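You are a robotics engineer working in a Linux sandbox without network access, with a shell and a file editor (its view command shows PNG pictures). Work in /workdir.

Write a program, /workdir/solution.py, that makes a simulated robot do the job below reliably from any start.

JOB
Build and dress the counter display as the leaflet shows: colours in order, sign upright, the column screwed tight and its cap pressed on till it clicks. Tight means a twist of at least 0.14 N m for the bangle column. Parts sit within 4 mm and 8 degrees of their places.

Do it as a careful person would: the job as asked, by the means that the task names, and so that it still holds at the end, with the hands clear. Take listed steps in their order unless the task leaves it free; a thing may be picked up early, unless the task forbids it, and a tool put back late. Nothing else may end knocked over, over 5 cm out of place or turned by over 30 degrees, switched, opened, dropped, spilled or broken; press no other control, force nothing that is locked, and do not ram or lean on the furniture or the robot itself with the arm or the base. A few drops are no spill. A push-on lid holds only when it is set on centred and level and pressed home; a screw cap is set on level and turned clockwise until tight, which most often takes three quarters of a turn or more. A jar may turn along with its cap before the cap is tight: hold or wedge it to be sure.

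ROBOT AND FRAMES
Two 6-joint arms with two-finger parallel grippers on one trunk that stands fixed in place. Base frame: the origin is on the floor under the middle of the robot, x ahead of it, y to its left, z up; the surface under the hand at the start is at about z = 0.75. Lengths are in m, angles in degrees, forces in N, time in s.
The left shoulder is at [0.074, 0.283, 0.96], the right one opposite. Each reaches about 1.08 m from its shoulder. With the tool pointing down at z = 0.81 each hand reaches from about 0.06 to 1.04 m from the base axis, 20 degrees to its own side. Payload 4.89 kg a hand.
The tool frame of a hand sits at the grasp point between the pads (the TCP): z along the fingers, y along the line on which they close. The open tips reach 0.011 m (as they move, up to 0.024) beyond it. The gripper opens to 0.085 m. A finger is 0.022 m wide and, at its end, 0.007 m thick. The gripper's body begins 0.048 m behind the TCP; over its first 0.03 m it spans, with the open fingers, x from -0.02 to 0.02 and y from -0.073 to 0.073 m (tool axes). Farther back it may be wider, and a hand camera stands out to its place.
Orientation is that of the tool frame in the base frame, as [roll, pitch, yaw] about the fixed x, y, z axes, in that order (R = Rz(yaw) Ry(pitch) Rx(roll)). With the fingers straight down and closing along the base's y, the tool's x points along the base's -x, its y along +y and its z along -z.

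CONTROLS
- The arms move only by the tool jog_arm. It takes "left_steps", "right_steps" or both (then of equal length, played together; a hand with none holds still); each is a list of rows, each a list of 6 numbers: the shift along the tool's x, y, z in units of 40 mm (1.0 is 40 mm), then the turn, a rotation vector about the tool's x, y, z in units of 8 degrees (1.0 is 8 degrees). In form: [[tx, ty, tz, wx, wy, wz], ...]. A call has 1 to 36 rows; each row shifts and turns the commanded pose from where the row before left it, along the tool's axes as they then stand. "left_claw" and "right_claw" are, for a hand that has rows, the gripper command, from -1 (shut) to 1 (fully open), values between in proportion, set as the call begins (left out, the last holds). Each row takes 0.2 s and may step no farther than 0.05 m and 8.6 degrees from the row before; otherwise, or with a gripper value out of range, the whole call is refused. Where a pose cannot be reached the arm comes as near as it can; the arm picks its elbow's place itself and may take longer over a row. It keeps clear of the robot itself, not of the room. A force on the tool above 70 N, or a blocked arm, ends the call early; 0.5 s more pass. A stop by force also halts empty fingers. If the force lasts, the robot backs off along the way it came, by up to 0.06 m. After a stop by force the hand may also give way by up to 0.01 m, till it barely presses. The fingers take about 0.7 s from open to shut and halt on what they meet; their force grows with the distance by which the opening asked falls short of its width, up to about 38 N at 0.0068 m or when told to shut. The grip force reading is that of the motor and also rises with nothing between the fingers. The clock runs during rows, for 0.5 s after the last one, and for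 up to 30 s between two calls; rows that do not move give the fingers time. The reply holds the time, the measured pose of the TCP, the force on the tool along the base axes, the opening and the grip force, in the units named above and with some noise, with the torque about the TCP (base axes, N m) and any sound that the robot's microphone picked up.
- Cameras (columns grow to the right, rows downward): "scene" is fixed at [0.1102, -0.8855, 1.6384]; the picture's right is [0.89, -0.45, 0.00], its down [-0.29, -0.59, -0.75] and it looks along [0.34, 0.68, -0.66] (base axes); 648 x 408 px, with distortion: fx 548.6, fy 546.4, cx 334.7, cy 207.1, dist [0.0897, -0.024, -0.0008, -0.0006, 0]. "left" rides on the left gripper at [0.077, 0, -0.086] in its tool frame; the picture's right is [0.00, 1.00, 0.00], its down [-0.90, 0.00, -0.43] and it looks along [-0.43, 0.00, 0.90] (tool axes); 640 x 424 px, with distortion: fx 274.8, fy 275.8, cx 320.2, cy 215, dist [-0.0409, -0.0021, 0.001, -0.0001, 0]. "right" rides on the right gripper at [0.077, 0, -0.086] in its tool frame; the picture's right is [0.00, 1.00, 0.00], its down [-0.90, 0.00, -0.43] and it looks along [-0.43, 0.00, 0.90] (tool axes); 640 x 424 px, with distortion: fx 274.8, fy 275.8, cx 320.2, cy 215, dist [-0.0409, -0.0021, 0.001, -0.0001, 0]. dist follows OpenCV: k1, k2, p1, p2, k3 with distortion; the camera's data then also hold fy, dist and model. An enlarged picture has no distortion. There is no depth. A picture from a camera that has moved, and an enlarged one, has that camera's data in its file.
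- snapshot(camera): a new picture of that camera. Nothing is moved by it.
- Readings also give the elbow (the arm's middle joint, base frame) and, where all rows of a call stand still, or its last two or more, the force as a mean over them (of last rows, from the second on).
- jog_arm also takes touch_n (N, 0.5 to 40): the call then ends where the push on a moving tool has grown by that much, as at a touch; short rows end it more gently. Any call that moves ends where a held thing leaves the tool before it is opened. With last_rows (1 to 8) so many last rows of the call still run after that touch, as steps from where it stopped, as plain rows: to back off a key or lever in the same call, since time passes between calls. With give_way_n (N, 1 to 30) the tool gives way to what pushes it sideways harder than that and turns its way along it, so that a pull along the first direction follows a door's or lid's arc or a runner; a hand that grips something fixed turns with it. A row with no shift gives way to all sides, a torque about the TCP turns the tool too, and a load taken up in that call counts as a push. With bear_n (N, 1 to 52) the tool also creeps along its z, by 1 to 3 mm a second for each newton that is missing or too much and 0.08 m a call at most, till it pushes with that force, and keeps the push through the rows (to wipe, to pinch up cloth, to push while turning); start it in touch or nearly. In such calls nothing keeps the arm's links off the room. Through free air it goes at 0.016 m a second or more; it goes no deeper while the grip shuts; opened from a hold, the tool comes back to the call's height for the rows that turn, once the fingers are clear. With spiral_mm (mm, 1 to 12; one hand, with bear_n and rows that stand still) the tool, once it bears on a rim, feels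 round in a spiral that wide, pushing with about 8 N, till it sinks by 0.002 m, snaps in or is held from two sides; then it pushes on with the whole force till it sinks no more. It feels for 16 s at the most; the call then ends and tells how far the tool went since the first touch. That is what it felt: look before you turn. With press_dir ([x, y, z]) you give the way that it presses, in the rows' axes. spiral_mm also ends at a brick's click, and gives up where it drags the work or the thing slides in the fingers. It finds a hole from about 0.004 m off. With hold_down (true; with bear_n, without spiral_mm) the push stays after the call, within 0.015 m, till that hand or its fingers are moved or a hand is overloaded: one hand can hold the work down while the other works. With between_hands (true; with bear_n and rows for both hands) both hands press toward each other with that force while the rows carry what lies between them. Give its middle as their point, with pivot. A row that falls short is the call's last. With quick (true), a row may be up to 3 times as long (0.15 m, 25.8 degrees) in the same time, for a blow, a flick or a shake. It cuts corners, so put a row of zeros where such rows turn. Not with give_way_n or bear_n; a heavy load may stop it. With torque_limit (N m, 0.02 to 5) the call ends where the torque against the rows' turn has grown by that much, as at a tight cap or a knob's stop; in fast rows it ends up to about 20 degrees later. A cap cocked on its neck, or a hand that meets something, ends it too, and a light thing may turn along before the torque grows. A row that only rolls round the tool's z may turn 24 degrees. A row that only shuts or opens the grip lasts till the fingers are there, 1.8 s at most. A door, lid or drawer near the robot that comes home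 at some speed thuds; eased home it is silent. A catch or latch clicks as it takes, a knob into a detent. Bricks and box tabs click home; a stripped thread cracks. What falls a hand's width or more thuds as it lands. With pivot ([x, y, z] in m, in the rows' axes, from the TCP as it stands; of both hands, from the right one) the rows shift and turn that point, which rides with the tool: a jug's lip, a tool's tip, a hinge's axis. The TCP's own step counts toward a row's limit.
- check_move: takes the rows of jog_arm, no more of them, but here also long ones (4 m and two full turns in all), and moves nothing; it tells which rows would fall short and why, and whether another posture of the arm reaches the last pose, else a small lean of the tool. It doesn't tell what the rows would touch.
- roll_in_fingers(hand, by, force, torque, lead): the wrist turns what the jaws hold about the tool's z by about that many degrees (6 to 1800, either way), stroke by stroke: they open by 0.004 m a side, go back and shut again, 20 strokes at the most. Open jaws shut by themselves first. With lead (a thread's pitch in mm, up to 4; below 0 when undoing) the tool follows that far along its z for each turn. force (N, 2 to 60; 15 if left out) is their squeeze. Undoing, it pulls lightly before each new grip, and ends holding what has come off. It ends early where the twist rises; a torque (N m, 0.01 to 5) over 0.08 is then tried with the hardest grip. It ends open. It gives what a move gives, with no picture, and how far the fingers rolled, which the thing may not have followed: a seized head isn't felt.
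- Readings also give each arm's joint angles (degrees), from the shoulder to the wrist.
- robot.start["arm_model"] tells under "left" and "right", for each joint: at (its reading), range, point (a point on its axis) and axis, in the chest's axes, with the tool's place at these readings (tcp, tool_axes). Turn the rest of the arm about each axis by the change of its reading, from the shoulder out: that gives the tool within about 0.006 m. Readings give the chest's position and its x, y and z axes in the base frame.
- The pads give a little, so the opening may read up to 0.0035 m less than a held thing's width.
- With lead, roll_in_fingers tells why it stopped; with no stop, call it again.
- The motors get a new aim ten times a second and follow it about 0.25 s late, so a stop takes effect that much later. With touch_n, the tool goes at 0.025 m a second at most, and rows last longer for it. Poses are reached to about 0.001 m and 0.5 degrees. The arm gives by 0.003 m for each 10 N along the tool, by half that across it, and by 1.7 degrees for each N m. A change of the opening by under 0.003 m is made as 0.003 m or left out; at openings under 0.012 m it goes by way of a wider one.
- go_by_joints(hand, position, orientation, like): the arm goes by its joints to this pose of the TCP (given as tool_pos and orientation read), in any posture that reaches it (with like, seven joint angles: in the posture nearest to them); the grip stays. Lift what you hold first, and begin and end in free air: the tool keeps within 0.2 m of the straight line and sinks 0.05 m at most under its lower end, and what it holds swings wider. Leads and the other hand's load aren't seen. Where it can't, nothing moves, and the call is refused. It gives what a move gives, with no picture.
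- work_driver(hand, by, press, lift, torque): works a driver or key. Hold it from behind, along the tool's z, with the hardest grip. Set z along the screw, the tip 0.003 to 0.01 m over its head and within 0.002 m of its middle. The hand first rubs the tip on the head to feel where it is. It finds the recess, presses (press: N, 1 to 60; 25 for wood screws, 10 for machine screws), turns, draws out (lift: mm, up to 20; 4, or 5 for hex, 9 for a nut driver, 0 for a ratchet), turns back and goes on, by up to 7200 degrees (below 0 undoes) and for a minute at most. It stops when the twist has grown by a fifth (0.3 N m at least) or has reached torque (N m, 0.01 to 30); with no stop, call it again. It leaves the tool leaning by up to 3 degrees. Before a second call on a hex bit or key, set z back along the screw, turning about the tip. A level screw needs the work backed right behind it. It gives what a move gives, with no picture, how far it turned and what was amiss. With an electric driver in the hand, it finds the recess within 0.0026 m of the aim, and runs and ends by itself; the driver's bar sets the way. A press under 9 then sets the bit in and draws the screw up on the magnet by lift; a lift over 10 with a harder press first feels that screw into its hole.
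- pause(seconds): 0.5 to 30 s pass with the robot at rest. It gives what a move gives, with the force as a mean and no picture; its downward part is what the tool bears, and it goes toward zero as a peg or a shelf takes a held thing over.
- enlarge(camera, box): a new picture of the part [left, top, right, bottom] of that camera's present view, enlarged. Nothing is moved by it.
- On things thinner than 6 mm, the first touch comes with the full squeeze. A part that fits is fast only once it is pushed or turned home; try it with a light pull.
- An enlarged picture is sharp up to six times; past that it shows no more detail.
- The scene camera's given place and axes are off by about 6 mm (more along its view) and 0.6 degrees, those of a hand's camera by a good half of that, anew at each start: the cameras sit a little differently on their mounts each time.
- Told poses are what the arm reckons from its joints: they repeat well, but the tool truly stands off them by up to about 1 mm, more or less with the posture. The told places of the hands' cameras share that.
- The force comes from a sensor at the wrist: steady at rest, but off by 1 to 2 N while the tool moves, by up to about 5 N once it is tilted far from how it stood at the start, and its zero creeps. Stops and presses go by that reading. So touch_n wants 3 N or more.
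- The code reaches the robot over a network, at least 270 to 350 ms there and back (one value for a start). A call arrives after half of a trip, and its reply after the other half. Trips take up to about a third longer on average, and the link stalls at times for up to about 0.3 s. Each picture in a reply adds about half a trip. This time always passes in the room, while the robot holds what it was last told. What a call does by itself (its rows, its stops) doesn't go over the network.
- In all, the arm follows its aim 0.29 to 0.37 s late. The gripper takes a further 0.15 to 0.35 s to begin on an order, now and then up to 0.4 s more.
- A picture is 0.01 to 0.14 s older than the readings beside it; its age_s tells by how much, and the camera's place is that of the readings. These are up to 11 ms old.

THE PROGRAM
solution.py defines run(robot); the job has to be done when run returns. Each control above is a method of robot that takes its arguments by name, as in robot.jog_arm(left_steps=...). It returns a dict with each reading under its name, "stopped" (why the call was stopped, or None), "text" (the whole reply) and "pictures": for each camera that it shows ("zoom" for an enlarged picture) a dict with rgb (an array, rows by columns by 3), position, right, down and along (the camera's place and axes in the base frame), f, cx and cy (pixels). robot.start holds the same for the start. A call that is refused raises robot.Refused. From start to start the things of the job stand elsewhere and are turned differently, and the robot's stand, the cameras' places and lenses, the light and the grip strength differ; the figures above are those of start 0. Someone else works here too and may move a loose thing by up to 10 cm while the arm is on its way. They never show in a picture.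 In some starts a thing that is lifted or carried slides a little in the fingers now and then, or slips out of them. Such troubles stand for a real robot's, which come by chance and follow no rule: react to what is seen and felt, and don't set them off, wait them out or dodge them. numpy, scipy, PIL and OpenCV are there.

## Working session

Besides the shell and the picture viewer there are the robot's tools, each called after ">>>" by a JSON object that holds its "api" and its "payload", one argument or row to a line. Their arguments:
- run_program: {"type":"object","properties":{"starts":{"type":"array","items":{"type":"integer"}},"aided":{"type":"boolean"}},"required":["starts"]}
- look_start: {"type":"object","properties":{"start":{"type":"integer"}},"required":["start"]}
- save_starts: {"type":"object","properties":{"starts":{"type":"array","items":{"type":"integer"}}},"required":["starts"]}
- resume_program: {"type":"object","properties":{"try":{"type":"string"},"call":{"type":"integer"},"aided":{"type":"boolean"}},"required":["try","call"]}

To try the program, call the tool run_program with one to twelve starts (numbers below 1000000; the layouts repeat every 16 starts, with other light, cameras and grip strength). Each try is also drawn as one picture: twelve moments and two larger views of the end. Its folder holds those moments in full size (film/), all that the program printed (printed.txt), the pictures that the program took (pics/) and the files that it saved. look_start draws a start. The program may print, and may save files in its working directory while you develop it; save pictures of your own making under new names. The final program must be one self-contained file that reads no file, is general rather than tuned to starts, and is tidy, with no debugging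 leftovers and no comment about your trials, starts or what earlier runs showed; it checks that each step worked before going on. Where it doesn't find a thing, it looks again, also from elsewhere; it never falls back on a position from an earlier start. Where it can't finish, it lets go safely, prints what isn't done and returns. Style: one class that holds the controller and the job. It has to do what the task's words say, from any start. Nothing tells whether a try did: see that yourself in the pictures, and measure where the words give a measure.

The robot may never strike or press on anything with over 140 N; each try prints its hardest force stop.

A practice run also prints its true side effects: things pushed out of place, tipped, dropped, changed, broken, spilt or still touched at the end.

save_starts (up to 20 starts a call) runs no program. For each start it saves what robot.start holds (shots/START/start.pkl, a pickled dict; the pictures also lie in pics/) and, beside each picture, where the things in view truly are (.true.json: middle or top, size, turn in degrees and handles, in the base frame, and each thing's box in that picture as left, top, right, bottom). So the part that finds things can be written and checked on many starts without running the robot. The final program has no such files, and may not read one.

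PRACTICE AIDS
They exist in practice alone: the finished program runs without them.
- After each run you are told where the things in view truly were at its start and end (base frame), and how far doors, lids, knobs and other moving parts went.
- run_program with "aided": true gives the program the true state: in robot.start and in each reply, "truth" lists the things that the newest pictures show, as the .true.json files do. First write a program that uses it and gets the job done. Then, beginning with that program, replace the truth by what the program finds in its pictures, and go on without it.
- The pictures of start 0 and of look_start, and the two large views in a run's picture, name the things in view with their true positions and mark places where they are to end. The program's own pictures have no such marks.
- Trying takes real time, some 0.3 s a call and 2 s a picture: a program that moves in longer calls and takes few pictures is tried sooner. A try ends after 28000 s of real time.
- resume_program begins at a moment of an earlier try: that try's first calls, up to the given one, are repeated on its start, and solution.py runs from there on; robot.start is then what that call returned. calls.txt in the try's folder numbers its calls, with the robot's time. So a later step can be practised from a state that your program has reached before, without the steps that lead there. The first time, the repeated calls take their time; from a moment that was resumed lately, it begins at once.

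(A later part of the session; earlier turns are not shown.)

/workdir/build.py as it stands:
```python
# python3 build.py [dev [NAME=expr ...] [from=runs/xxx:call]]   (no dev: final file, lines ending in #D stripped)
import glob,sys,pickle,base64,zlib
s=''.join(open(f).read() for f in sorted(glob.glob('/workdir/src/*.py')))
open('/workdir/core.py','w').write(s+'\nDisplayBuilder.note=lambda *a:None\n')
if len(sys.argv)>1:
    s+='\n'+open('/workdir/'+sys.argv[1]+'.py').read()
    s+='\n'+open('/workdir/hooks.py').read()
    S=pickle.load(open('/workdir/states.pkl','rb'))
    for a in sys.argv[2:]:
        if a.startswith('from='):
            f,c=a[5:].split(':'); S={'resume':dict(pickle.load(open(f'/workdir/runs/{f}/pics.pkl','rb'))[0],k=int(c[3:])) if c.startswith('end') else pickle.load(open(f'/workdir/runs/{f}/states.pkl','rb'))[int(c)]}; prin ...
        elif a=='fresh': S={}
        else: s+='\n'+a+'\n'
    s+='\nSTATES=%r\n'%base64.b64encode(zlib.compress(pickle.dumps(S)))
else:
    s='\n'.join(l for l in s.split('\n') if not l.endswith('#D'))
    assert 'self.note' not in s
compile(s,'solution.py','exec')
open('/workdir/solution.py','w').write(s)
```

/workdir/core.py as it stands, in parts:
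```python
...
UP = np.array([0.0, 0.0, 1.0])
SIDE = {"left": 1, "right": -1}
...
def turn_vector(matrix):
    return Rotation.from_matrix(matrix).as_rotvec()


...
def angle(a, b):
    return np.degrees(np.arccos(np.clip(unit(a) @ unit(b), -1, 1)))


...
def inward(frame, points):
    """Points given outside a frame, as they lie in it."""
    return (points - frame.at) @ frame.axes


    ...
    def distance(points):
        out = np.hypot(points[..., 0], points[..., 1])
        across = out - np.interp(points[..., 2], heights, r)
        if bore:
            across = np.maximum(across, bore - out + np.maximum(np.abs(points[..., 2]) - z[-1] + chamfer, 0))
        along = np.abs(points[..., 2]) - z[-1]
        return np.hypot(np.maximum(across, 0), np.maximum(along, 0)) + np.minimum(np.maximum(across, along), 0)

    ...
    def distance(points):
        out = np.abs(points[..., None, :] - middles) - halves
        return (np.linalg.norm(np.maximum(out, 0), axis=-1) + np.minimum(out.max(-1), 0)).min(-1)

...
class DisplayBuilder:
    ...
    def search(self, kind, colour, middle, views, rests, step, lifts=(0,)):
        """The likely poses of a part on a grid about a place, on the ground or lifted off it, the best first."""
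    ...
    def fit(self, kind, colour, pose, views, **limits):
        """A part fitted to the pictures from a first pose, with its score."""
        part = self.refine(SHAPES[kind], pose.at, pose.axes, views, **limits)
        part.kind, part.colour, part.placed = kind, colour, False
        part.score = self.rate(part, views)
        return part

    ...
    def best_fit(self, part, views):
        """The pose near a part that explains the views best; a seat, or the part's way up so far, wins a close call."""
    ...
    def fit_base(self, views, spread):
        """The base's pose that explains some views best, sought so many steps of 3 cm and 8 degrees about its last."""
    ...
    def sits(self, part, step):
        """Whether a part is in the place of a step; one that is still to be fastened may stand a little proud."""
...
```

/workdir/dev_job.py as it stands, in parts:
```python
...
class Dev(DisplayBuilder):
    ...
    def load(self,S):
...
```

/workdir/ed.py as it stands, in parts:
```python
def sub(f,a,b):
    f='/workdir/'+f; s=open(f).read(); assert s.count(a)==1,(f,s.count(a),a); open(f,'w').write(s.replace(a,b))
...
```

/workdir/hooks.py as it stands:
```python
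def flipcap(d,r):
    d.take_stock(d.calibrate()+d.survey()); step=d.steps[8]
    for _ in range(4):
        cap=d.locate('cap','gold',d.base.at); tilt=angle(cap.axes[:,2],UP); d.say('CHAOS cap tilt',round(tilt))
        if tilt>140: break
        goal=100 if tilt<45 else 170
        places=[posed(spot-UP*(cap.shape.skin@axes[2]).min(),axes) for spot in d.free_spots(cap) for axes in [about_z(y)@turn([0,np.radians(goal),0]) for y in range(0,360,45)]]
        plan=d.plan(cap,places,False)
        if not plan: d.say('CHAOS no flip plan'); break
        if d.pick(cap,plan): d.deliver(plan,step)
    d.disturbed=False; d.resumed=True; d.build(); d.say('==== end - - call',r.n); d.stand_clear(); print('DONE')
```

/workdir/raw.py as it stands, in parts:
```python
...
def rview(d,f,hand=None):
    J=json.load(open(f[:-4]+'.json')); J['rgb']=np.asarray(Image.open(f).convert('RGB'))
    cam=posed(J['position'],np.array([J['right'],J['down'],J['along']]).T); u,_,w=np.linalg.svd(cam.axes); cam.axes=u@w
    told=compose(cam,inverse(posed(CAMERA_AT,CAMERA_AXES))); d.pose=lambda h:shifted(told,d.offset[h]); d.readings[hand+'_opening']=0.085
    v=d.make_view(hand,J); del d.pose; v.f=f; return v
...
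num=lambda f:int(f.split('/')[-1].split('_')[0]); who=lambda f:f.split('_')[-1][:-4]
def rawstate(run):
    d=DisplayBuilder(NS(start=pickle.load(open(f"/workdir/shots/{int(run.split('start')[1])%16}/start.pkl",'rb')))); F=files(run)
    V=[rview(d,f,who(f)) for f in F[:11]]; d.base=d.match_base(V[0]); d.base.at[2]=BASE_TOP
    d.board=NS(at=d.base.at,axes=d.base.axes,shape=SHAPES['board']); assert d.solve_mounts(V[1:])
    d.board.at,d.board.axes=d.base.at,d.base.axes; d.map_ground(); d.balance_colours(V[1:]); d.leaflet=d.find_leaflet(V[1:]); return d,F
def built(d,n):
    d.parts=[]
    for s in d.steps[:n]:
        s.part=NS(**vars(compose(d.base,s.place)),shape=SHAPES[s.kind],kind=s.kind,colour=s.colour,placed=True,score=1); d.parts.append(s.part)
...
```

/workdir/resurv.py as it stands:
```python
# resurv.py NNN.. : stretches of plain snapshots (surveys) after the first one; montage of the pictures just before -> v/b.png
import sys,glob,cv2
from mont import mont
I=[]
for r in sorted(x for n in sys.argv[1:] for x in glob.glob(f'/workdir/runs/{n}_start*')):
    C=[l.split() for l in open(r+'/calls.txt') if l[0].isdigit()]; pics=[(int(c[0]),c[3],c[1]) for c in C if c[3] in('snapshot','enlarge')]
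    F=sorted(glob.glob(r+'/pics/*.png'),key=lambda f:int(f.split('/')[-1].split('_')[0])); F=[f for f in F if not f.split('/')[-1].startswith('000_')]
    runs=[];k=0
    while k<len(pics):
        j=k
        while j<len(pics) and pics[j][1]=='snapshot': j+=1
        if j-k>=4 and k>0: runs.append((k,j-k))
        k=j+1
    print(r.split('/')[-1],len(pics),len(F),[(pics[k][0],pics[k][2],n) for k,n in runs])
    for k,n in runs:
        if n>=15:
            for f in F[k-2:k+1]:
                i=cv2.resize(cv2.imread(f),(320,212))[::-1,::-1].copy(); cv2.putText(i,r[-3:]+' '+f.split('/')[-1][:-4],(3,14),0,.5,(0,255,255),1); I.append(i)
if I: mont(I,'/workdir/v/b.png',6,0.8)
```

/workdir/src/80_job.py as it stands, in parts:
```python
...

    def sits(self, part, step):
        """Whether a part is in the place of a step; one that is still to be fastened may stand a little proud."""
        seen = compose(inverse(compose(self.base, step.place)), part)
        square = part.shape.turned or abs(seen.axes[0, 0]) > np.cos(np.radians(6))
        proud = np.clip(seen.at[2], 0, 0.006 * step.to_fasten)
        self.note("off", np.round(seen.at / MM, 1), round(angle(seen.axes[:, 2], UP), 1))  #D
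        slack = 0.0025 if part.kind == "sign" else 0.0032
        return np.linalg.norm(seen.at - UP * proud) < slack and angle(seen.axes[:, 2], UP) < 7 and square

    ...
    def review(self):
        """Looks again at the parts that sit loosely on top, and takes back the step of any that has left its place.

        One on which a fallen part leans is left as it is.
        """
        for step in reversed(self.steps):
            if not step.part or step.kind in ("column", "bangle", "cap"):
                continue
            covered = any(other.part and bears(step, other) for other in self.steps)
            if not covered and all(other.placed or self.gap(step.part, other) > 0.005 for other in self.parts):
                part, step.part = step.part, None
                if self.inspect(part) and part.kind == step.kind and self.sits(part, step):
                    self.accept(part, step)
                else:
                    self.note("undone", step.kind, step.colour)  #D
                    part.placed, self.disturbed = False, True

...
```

View /workdir/v/b.png

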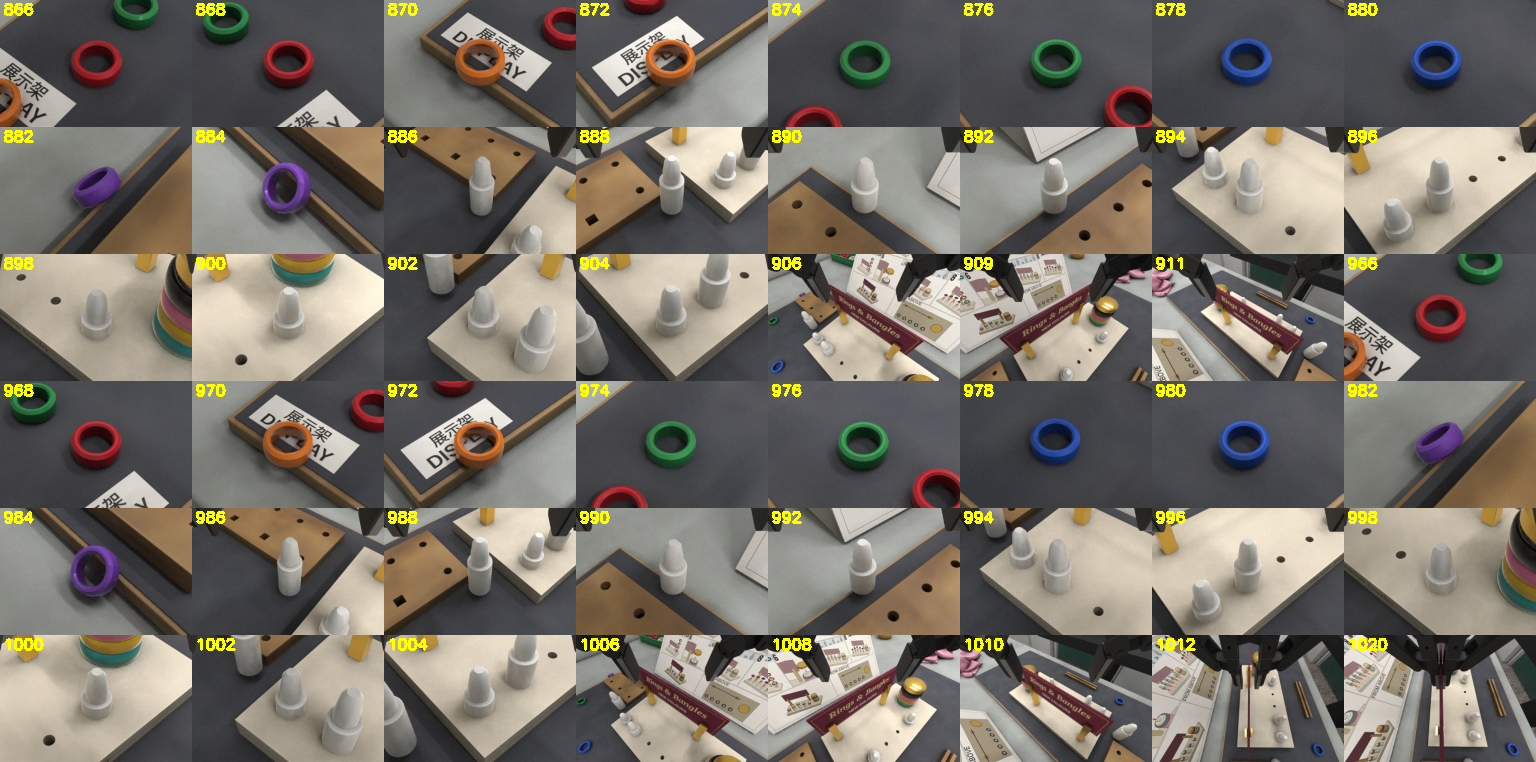

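```bash
cd /workdir; export OMP_NUM_THREADS=1 OPENBLAS_NUM_THREADS=1; cat > t_sr2.py <<'E'
from raw import *
import raw
run,n,hand=sys.argv[1],int(sys.argv[2]),sys.argv[3]; d,F=rawstate(run); built(d,n); sign=d.steps[2].part; N=[num(f) for f in F]
print('base',d.base.at,'offset',d.offset['left']*2e3)
for first in map(int,sys.argv[4:]):
    k=N.index(first); V=[rview(d,f,hand) for f in F[k:k+3]]
    for v in V: v.screens=[t for t in [d.base,d.board]+d.parts if t is not sign and t.shape.distance(inward(t,np.linspace(sign.at,v.at,20))).min()<0.11]
    d.note=lambda *a:print('   ',*a); b=d.best_fit(sign,V); print(run,N[k:k+3],round(b.score,2),'sits',d.sits(b,d.steps[2]))
    f=d.fit('sign','wine',sign,V); print('    free fit',inward(sign,f.at)*1e3,round(f.score,2))
# what check_base would have made of each plain top view
d.note=lambda *a:0
for f in F[31:]:
    if who(f) in SIDE:
        J=json.load(open(f[:-4]+'.json')); a=np.array(J['along']); p=np.array(J['position']); hit=p+a*(0.782-p[2])/a[2]
        if np.linalg.norm(hit-d.base.at)<0.012 and abs(angle(a,-UP)-8)<1.5:
            v=rview(d,f,who(f)); v.screens=[]; b=d.fit_base([v],0); print(num(f),who(f)[0],np.round((b.at-d.base.at)[:2]*1e3,1),round(np.degrees(turn_vector(d.base.axes.T@b.axes)[2]),2),round(b.score,2),end=' | ')
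E
(python3 t_sr2.py 039_start106 12 left 906 1006 1029 > /tmp/a1.txt 2>&1 & python3 t_sr2.py 039_start110 19 right 789 > /tmp/a2.txt 2>&1; wait); cat /tmp/a1.txt; echo; cat /tmp/a2.txt; echo; python3 t_sr2.py 039_start110 19 left 789 866 891 2>&1 | head -16
```

```text
base [ 0.5945 -0.0007  0.7814] offset [-0.6551 -1.1831  0.4895]
    fits [0.62, 0.78, 0.21, 0.44, 0.51, 0.31]
    off [ 0.9 -0.5  0. ] 0.0
039_start106 [906, 909, 911] 0.65 sits True
    free fit [ 1.5574 -0.5961 -0.6247] 0.62
    fits [0.66, 0.77, 0.22, 0.43, 0.5, 0.42]
    off [ 0.8 -0.5  0. ] 0.0
039_start106 [1006, 1008, 1010] 0.64 sits True
    free fit [ 1.4994 -0.5018 -0.6054] 0.66
    fits [0.67, 0.78, 0.52, 0.78, 0.52, 0.41]
    off [0.7 0.6 0. ] 0.0
039_start106 [1029, 1031, 1033] 0.65 sits True
    free fit [ 1.2434  0.4312 -0.5839] 0.67
230 l [-0.6  0.6] 0.06 0.62 | 263 l [-0.5  0.6] 0.04 0.61 | 292 l [-0.7  0.3] 0.01 0.69 | 442 l [-0.7  0.5] 0.1 0.61 | 497 r [-0.5  1. ] 0.17 0.63 | 564 r [-0.2  0.7] 0.22 0.62 | 590 r [0.1 0.6] 0.22 0.61 | 617 r [-0.   0.8] 0.2 0.62 | 643 r [0.  0.7] 0.23 0.6 | 669 r [-0.2  0.9] 0.21 0.62 | 701 r [-0.  1.] 0.24 0.59 | 712 r [0.1 0.8] 0.25 0.58 | 740 l [0.1 1. ] 0.3 0.56 | 765 l [-0.1  0.9] 0.3 0.55 | 792 l [-0.2  0.9] 0.28 0.55 | 812 l [-0.2  0.9] 0.31 0.55 | 1027 l [-0.   0.7] 0.3 0.56 | 1050 l [0. 1.] 0.29 0.55 | 1157 l [-0.2  0.6] 0.34 0.54 | 1186 l [-0.2  0.9] 0.31 0.55 | 1211 l [-0.1  1. ] 0.32 0.55 | 1235 l [-0.2  0.7] 0.32 0.55 | 1260 l [-0.1  1.2] 0.32 0.54 | 1284 l [-0.   0.8] 0.31 0.54 | 1310 l [-0.2  0.7] 0.3 0.55 | 
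base [ 0.5464 -0.0503  0.7822] offset [ 0.5265 -0.0141  0.663 ]
    fits [0.65, 0.79, 0.23, 0.44, 0.58, 0.28]
    off [-0.1 -1.5 -0.1] 0.0
039_start110 [789, 791, 793] 0.66 sits True
    free fit [ 0.4552 -1.5795 -0.6758] 0.65
119 l [0.2 0.4] 0.04 0.71 | 149 l [-0.1  0.4] 0.03 0.72 | 180 r [-0.7  0.8] 0.14 0.58 | 231 r [-0.5  1.4] 0.18 0.52 | 307 r [-0.8  1.7] -0.07 0.51 | 338 r [-0.7  1.4] -0.0 0.51 | 387 r [-0.7  1.2] 0.01 0.52 | 415 r [-0.8  1.6] 0.04 0.53 | 443 r [-0.9  1.5] 0.03 0.52 | 477 r [-0.5  1.5] 0.02 0.5 | 490 r [-0.4  1.7] 0.04 0.5 | 520 l [-0.1  1.2] 0.09 0.56 | 550 l [-0.2  1.2] 0.05 0.53 | 577 l [-0.2  1.2] 0.06 0.54 | 603 r [-0.5  1.9] 0.08 0.51 | 634 l [-0.4  1.1] -0.01 0.54 | 660 l [-0.4  1.2] 0.08 0.56 | 685 l [-0.3  1.2] 0.08 0.54 | 710 l [-0.1  1.4] 0.03 0.53 | 734 l [-0.3  1.4] 0.04 0.54 | 761 r [-0.5  1.7] 0.07 0.51 | 
base [ 0.5464 -0.0503  0.7822] offset [ 0.5265 -0.0141  0.663 ]
    fits [0.25, 0.2, 0.17, 0.13, 0.15, 0.2, 0.28, 0.25, 0.2, 0.14, 0.35, 0.19, 0.12, 0.2, 0.17, 0.27, 0.25, 0.26, 0.25, 0.3, 0.3]
    off [ 0.5 -1.   1.9] 2.6
039_start110 [789, 791, 793] 0.36 sits True
    free fit [ 1.7096  0.499  -1.3735] 0.25
    fits [0.75, 0.91, 0.25, 0.38, 0.77, 0.38]
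    off [-0.  -1.2 -0.1] 0.0
039_start110 [866, 868, 870] 0.76 sits True
    free fit [-0.0116 -1.1845 -0.2016] 0.75
    fits [0.8, 0.96, 0.27, 0.49, 0.64, 0.49]
    off [-0.1 -1.1 -0. ] 0.0
039_start110 [891, 893, 895] 0.8 sits True
    free fit [-0.0726 -1.1791 -0.0236] 0.8
119 l [0.2 0.4] 0.04 0.71 | 149 l [-0.1  0.4] 0.03 0.72 | 180 r [-0.7  0.8] 0.14 0.58 | 231 r [-0.5  1.4] 0.18 0.52 | 307 r [-0.8  1.7] -0.07 0.51 | 338 r [-0.7  1.4] -0.0 0.51 | 387 r [-0.7  1.2] 0.01 0.52 | 415 r [-0.8  1.6] 0.04 0.53 | 443 r [-0.9  1.5] 0.03 0.52 | 477 r [-0.5  1.5] 0.02 0.5 | 490 r [-0.4  1.7] 0.04 0.5 | 520 l [-0.1  1.2] 0.09 0.56 | 550 l [-0.2  1.2] 0.05 0.53 | 577 l [-0.2  1.2] 0.06 0.54 | 603 r [-0.5  1.9] 0.08 0.51 | 634 l [-0.4  1.1] -0.01 0.54 | 660 l [-0.4  1.2] 0.08 0.56 | 685 l [-0.3  1.2] 0.08 0.54 | 710 l [-0.1  1.4] 0.03 0.53 | 734 l [-0.3  1.4] 0.04 0.54 | 761 r [-0.5  1.7] 0.07 0.51 | 
```

```bash
cd /workdir; cat > t_off.py <<'E'
import glob,re,numpy as np,collections
D=collections.defaultdict(list); U=[]
for f in sorted(glob.glob('runs/03[0-8]_start*/trace.txt')):
    L=[l[6:] for l in open(f).read().split('\n') if l.startswith('   >> ')]; rev=False; ins=None
    for i,l in enumerate(L):
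        if l.startswith('==== review'): rev=True
        if l.startswith(('==== step','advance')): rev=False
        if l.startswith('inspect'): ins=l
        if l.startswith('off'):
            v=np.array([float(x) for x in re.findall(r'-?\d+\.\d*',l)]); k=[w for w in ins.split()[1:3] if w in 'holder sign column bangle cap post ring'.split()][0]
            if np.linalg.norm(v[:3])<6 and k not in('column','cap'): D[k].append(v[:3])
            if 2.4<np.linalg.norm(v[:3])<6 and k not in('column','cap'): U.append((f.split('/')[1],'review' if rev else 'step',k,v.tolist(),(re.search(r'err\[.*?\]',ins) or [''])[0],L[i+1][:14]))
for k,v in D.items():
    v=np.array(v); n=np.linalg.norm(v,axis=1); print(k,len(v),'mean',v.mean(0).round(2),'sd',v.std(0).round(2),'p50/p95/max',np.percentile(n,[50,95,100]).round(1))
for u in U: print(*u)
E
python3 t_off.py | cut -c1-170
```

```text
holder 152 mean [0.06 0.06 0.23] sd [0.7  0.43 0.34] p50/p95/max [0.7 1.5 4.1]
sign 144 mean [ 0.38 -0.06  0.01] sd [0.33 0.96 0.11] p50/p95/max [0.8 2.1 2.6]
bangle 88 mean [0.41 0.13 0.07] sd [0.65 0.57 0.18] p50/p95/max [0.9 1.5 1.9]
post 242 mean [0.38 0.29 0.23] sd [0.42 0.43 0.29] p50/p95/max [0.7 1.4 2.2]
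ring 246 mean [0.21 0.16 0.13] sd [0.48 0.35 0.26] p50/p95/max [0.5 1.6 1.8]
031_start38 step holder [4.0, -0.3, 0.7, 5.2] err[-0.16  0.88 -0.16] plan ('right',
035_start58 review sign [0.1, -2.6, -0.1, 0.0] err[-0.49 -0.2   0.18] undone sign wi
035_start58 step sign [0.3, -2.5, 0.1, 0.0] err[-0.27 -0.1   0.42] ==== step 12 m
035_start58 review sign [-0.0, -2.4, -0.1, 0.0] err[-0.59 -0.03  0.22] advance call 1
035_start58 review sign [0.1, -2.4, 0.2, 0.0] err[-0.42 -0.04  0.51] ==== end - - c
```

```bash
cd /workdir; python3 - <<'E'
from ed import *
J='src/80_job.py'
sub(J,'''    def sits(self, part, step):
        """Whether a part is in the place of a step; one that is still to be fastened may stand a little proud."""
''','''    def sits(self, part, step, fresh=True):
        """Whether a part is in the place of a step; one that is still to be fastened may stand a little proud.

        The sign can slide in its holders, so it is held to a closer limit when it is freshly set.
        """
''')
sub(J,'slack = 0.0025 if part.kind == "sign" else 0.0032','slack = 0.0025 if fresh and part.kind == "sign" else 0.0032')
sub(J,'part.kind == step.kind and self.sits(part, step):','part.kind == step.kind and self.sits(part, step, fresh=False):')
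E
python3 build.py; diff final_v2.py.txt solution.py
ls runs/037_start101/pics | grep png | sort -n | awk -F_ '$1>=160&&$1<=360' | tr '\n' ' '; echo; awk '$1>=130&&$1<=196{printf "%s:%s(%.1f) ",$1,substr($4,1,3),$2-t} {t=$2}' runs/037_start101/calls.txt
```

```text
1790,1791c1790,1794
<     def sits(self, part, step):
<         """Whether a part is in the place of a step; one that is still to be fastened may stand a little proud."""
---
>     def sits(self, part, step, fresh=True):
>         """Whether a part is in the place of a step; one that is still to be fastened may stand a little proud.
> 
>         The sign can slide in its holders, so it is held to a closer limit when it is freshly set.
>         """
1795c1798
<         slack = 0.0025 if part.kind == "sign" else 0.0032
---
>         slack = 0.0025 if fresh and part.kind == "sign" else 0.0032
1844c1847
<                 if self.inspect(part) and part.kind == step.kind and self.sits(part, step):
---
>                 if self.inspect(part) and part.kind == step.kind and self.sits(part, step, fresh=False):
160_zoom.png 162_zoom.png 167_zoom.png 174_left.png 175_zoom.png 207_left.png 208_zoom.png 243_left.png 244_zoom.png 280_left.png 283_left.png 285_left.png 287_left.png 289_left.png 291_left.png 293_left.png 295_left.png 297_left.png 299_left.png 302_left.png 304_left.png 306_left.png 308_left.png 311_right.png 313_right.png 315_right.png 317_right.png 319_right.png 322_right.png 324_right.png 326_right.png 328_right.png 330_right.png 333_zoom.png 336_zoom.png 338_zoom.png 340_zoom.png 342_zoom.png 344_zoom.png 346_zoom.png 350_zoom.png 356_left.png 357_zoom.png 
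130:jog(4.6) 131:enl(0.3) 132:jog(5.1) 133:enl(0.3) 134:jog(2.8) 135:jog(9.0) 136:jog(1.4) 137:enl(0.4) 138:jog(2.6) 139:jog(2.8) 140:jog(2.0) 141:jog(4.6) 142:jog(4.2) 143:sna(0.4) 144:enl(0.6) 145:jog(2.3) 146:jog(1.9) 147:jog(1.6) 148:jog(1.8) 149:jog(1.6) 150:jog(1.8) 151:jog(1.6) 152:jog(1.8) 153:jog(1.8) 154:jog(1.8) 155:jog(1.6) 156:jog(1.9) 157:jog(1.6) 158:jog(1.8) 159:jog(1.8) 160:jog(1.8) 161:jog(1.8) 162:jog(1.9) 163:jog(1.7) 164:jog(1.8) 165:jog(1.8) 166:jog(1.9) 167:jog(1.8) 168:jog(1.8) 169:jog(1.8) 170:jog(1.9) 171:jog(2.9) 172:jog(1.6) 173:sna(0.4) 174:enl(0.6) 175:jog(2.3) 176:jog(1.9) 177:jog(1.6) 178:jog(1.8) 179:jog(1.6) 180:jog(1.8) 181:jog(1.8) 182:jog(1.8) 183:jog(1.8) 184:jog(2.0) 185:jog(1.8) 186:jog(1.8) 187:jog(1.8) 188:jog(1.8) 189:jog(1.8) 190:jog(1.9) 191:jog(1.8) 192:jog(1.8) 193:jog(1.7) 194:jog(1.9) 195:jog(1.8) 196:jog(1.8) 
```

```bash
cd /workdir; ls; wc -l solution.py; python3 build.py; diff solution.py final_v2.py.txt
```

```text
base.py
build.py
cal.pkl
cal0.py
cl.sh
core.py
dev_job.py
dev_probe.py
dev_survey.py
ed.py
endpics.py
ev.sh
final_v1.py.txt
final_v2.py.txt
hooks.py
meas.py
mkcache.py
mkstate.py
mont.py
off.py
pics
pv.py
raw.py
resurv.py
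runs
shots
show.py
solution.py
src
st.py
start0
states.pkl
t_b.py
t_cal.py
t_cal2.py
t_cap.py
t_col.py
t_eq.py
t_fitshape.py
t_flip.py
t_h.py
t_h2.py
t_id.py
t_kind.py
t_leaf.py
t_lean.py
t_off.py
t_ortho.py
t_p.py
t_plan.py
t_print.py
t_r.py
t_r2.py
t_re.py
t_s.py
t_seed.py
t_shape.py
t_shape2.py
t_shape3.py
t_slip.py
t_sr.py
t_sr2.py
t_v.py
t_wb.py
t_x.py
tr.sh
v
1882 solution.py
1790,1794c1790,1791
<     def sits(self, part, step, fresh=True):
<         """Whether a part is in the place of a step; one that is still to be fastened may stand a little proud.
< 
<         The sign can slide in its holders, so it is held to a closer limit when it is freshly set.
<         """
---
>     def sits(self, part, step):
>         """Whether a part is in the place of a step; one that is still to be fastened may stand a little proud."""
1798c1795
<         slack = 0.0025 if fresh and part.kind == "sign" else 0.0032
---
>         slack = 0.0025 if part.kind == "sign" else 0.0032
1847c1844
<                 if self.inspect(part) and part.kind == step.kind and self.sits(part, step, fresh=False):
---
>                 if self.inspect(part) and part.kind == step.kind and self.sits(part, step):
```

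```bash
cd /workdir; cp solution.py final_v3.py.txt; ls runs/037_start101/pics | sed -n 1,200p | grep png | tr '\n' ' ' | head -c 3000; echo; sed -n 160,250p runs/037_start101/calls.txt | cut -c1-220
```

```text
000_left.png 000_right.png 000_scene.png 004_right.png 008_left.png 010_left.png 013_left.png 016_left.png 018_left.png 022_right.png 025_right.png 027_right.png 030_right.png 032_right.png 035_right.png 037_right.png 040_right.png 042_right.png 045_right.png 047_right.png 050_right.png 052_right.png 055_right.png 058_right.png 063_left.png 066_left.png 068_left.png 071_left.png 073_left.png 076_left.png 079_left.png 081_left.png 084_left.png 086_left.png 089_zoom.png 091_zoom.png 095_zoom.png 102_left.png 103_zoom.png 117_left.png 119_zoom.png 122_zoom.png 124_zoom.png 126_zoom.png 130_zoom.png 137_left.png 138_zoom.png 151_left.png 153_zoom.png 156_zoom.png 158_zoom.png 160_zoom.png 162_zoom.png 167_zoom.png 174_left.png 175_zoom.png 207_left.png 208_zoom.png 243_left.png 244_zoom.png 280_left.png 283_left.png 285_left.png 287_left.png 289_left.png 291_left.png 293_left.png 295_left.png 297_left.png 299_left.png 302_left.png 304_left.png 306_left.png 308_left.png 311_right.png 313_right.png 315_right.png 317_right.png 319_right.png 322_right.png 324_right.png 326_right.png 328_right.png 330_right.png 333_zoom.png 336_zoom.png 338_zoom.png 340_zoom.png 342_zoom.png 344_zoom.png 346_zoom.png 350_zoom.png 356_left.png 357_zoom.png 365_left.png 367_zoom.png 369_zoom.png 371_zoom.png 374_zoom.png 376_zoom.png 
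160 386.1 s jog_arm
161 387.9 s jog_arm
162 389.8 s jog_arm
163 391.5 s jog_arm
164 393.3 s jog_arm
165 395.1 s jog_arm
166 397.0 s jog_arm
167 398.8 s jog_arm
168 400.6 s jog_arm
169 402.4 s jog_arm
170 404.3 s jog_arm
171 407.2 s jog_arm
172 408.8 s jog_arm
173 409.2 s snapshot
174 409.8 s enlarge
175 412.1 s jog_arm
176 414.0 s jog_arm
177 415.6 s jog_arm
178 417.4 s jog_arm
179 419.0 s jog_arm
180 420.8 s jog_arm
181 422.6 s jog_arm
182 424.4 s jog_arm
183 426.2 s jog_arm
184 428.2 s jog_arm
185 430.0 s jog_arm
186 431.8 s jog_arm
187 433.6 s jog_arm
188 435.4 s jog_arm
189 437.2 s jog_arm
190 439.1 s jog_arm
191 440.9 s jog_arm
192 442.7 s jog_arm
193 444.4 s jog_arm
194 446.3 s jog_arm
195 448.1 s jog_arm
196 449.9 s jog_arm
197 451.7 s jog_arm
198 453.5 s jog_arm
199 455.3 s jog_arm
200 457.2 s jog_arm
201 474.8 s jog_arm
202 476.5 s jog_arm
203 479.5 s jog_arm
204 481.1 s jog_arm
205 482.7 s jog_arm
206 483.0 s snapshot
207 483.7 s enlarge
208 485.9 s jog_arm
209 487.8 s jog_arm
210 489.6 s jog_arm
211 491.5 s jog_arm
212 493.3 s jog_arm
213 495.2 s jog_arm
214 496.9 s jog_arm
215 498.9 s jog_arm
216 500.6 s jog_arm
217 502.6 s jog_arm
218 504.4 s jog_arm
219 506.3 s jog_arm
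220 508.1 s jog_arm
221 510.0 s jog_arm
222 511.9 s jog_arm
223 513.8 s jog_arm
224 515.6 s jog_arm
225 517.5 s jog_arm
226 519.3 s jog_arm
227 521.2 s jog_arm
228 523.0 s jog_arm
229 524.9 s jog_arm
230 526.7 s jog_arm
231 528.6 s jog_arm
232 530.4 s jog_arm
233 532.3 s jog_arm
234 549.9 s jog_arm
235 551.7 s jog_arm
236 554.7 s jog_arm
237 567.2 s jog_arm
238 569.2 s jog_arm
239 571.8 s jog_arm
240 577.2 s jog_arm
241 577.6 s snapshot
242 582.0 s jog_arm
243 582.4 s snapshot
244 586.6 s jog_arm
245 586.9 s snapshot
246 591.1 s jog_arm
247 591.5 s snapshot
248 595.7 s jog_arm
249 596.1 s snapshot
250 598.9 s jog_arm
```

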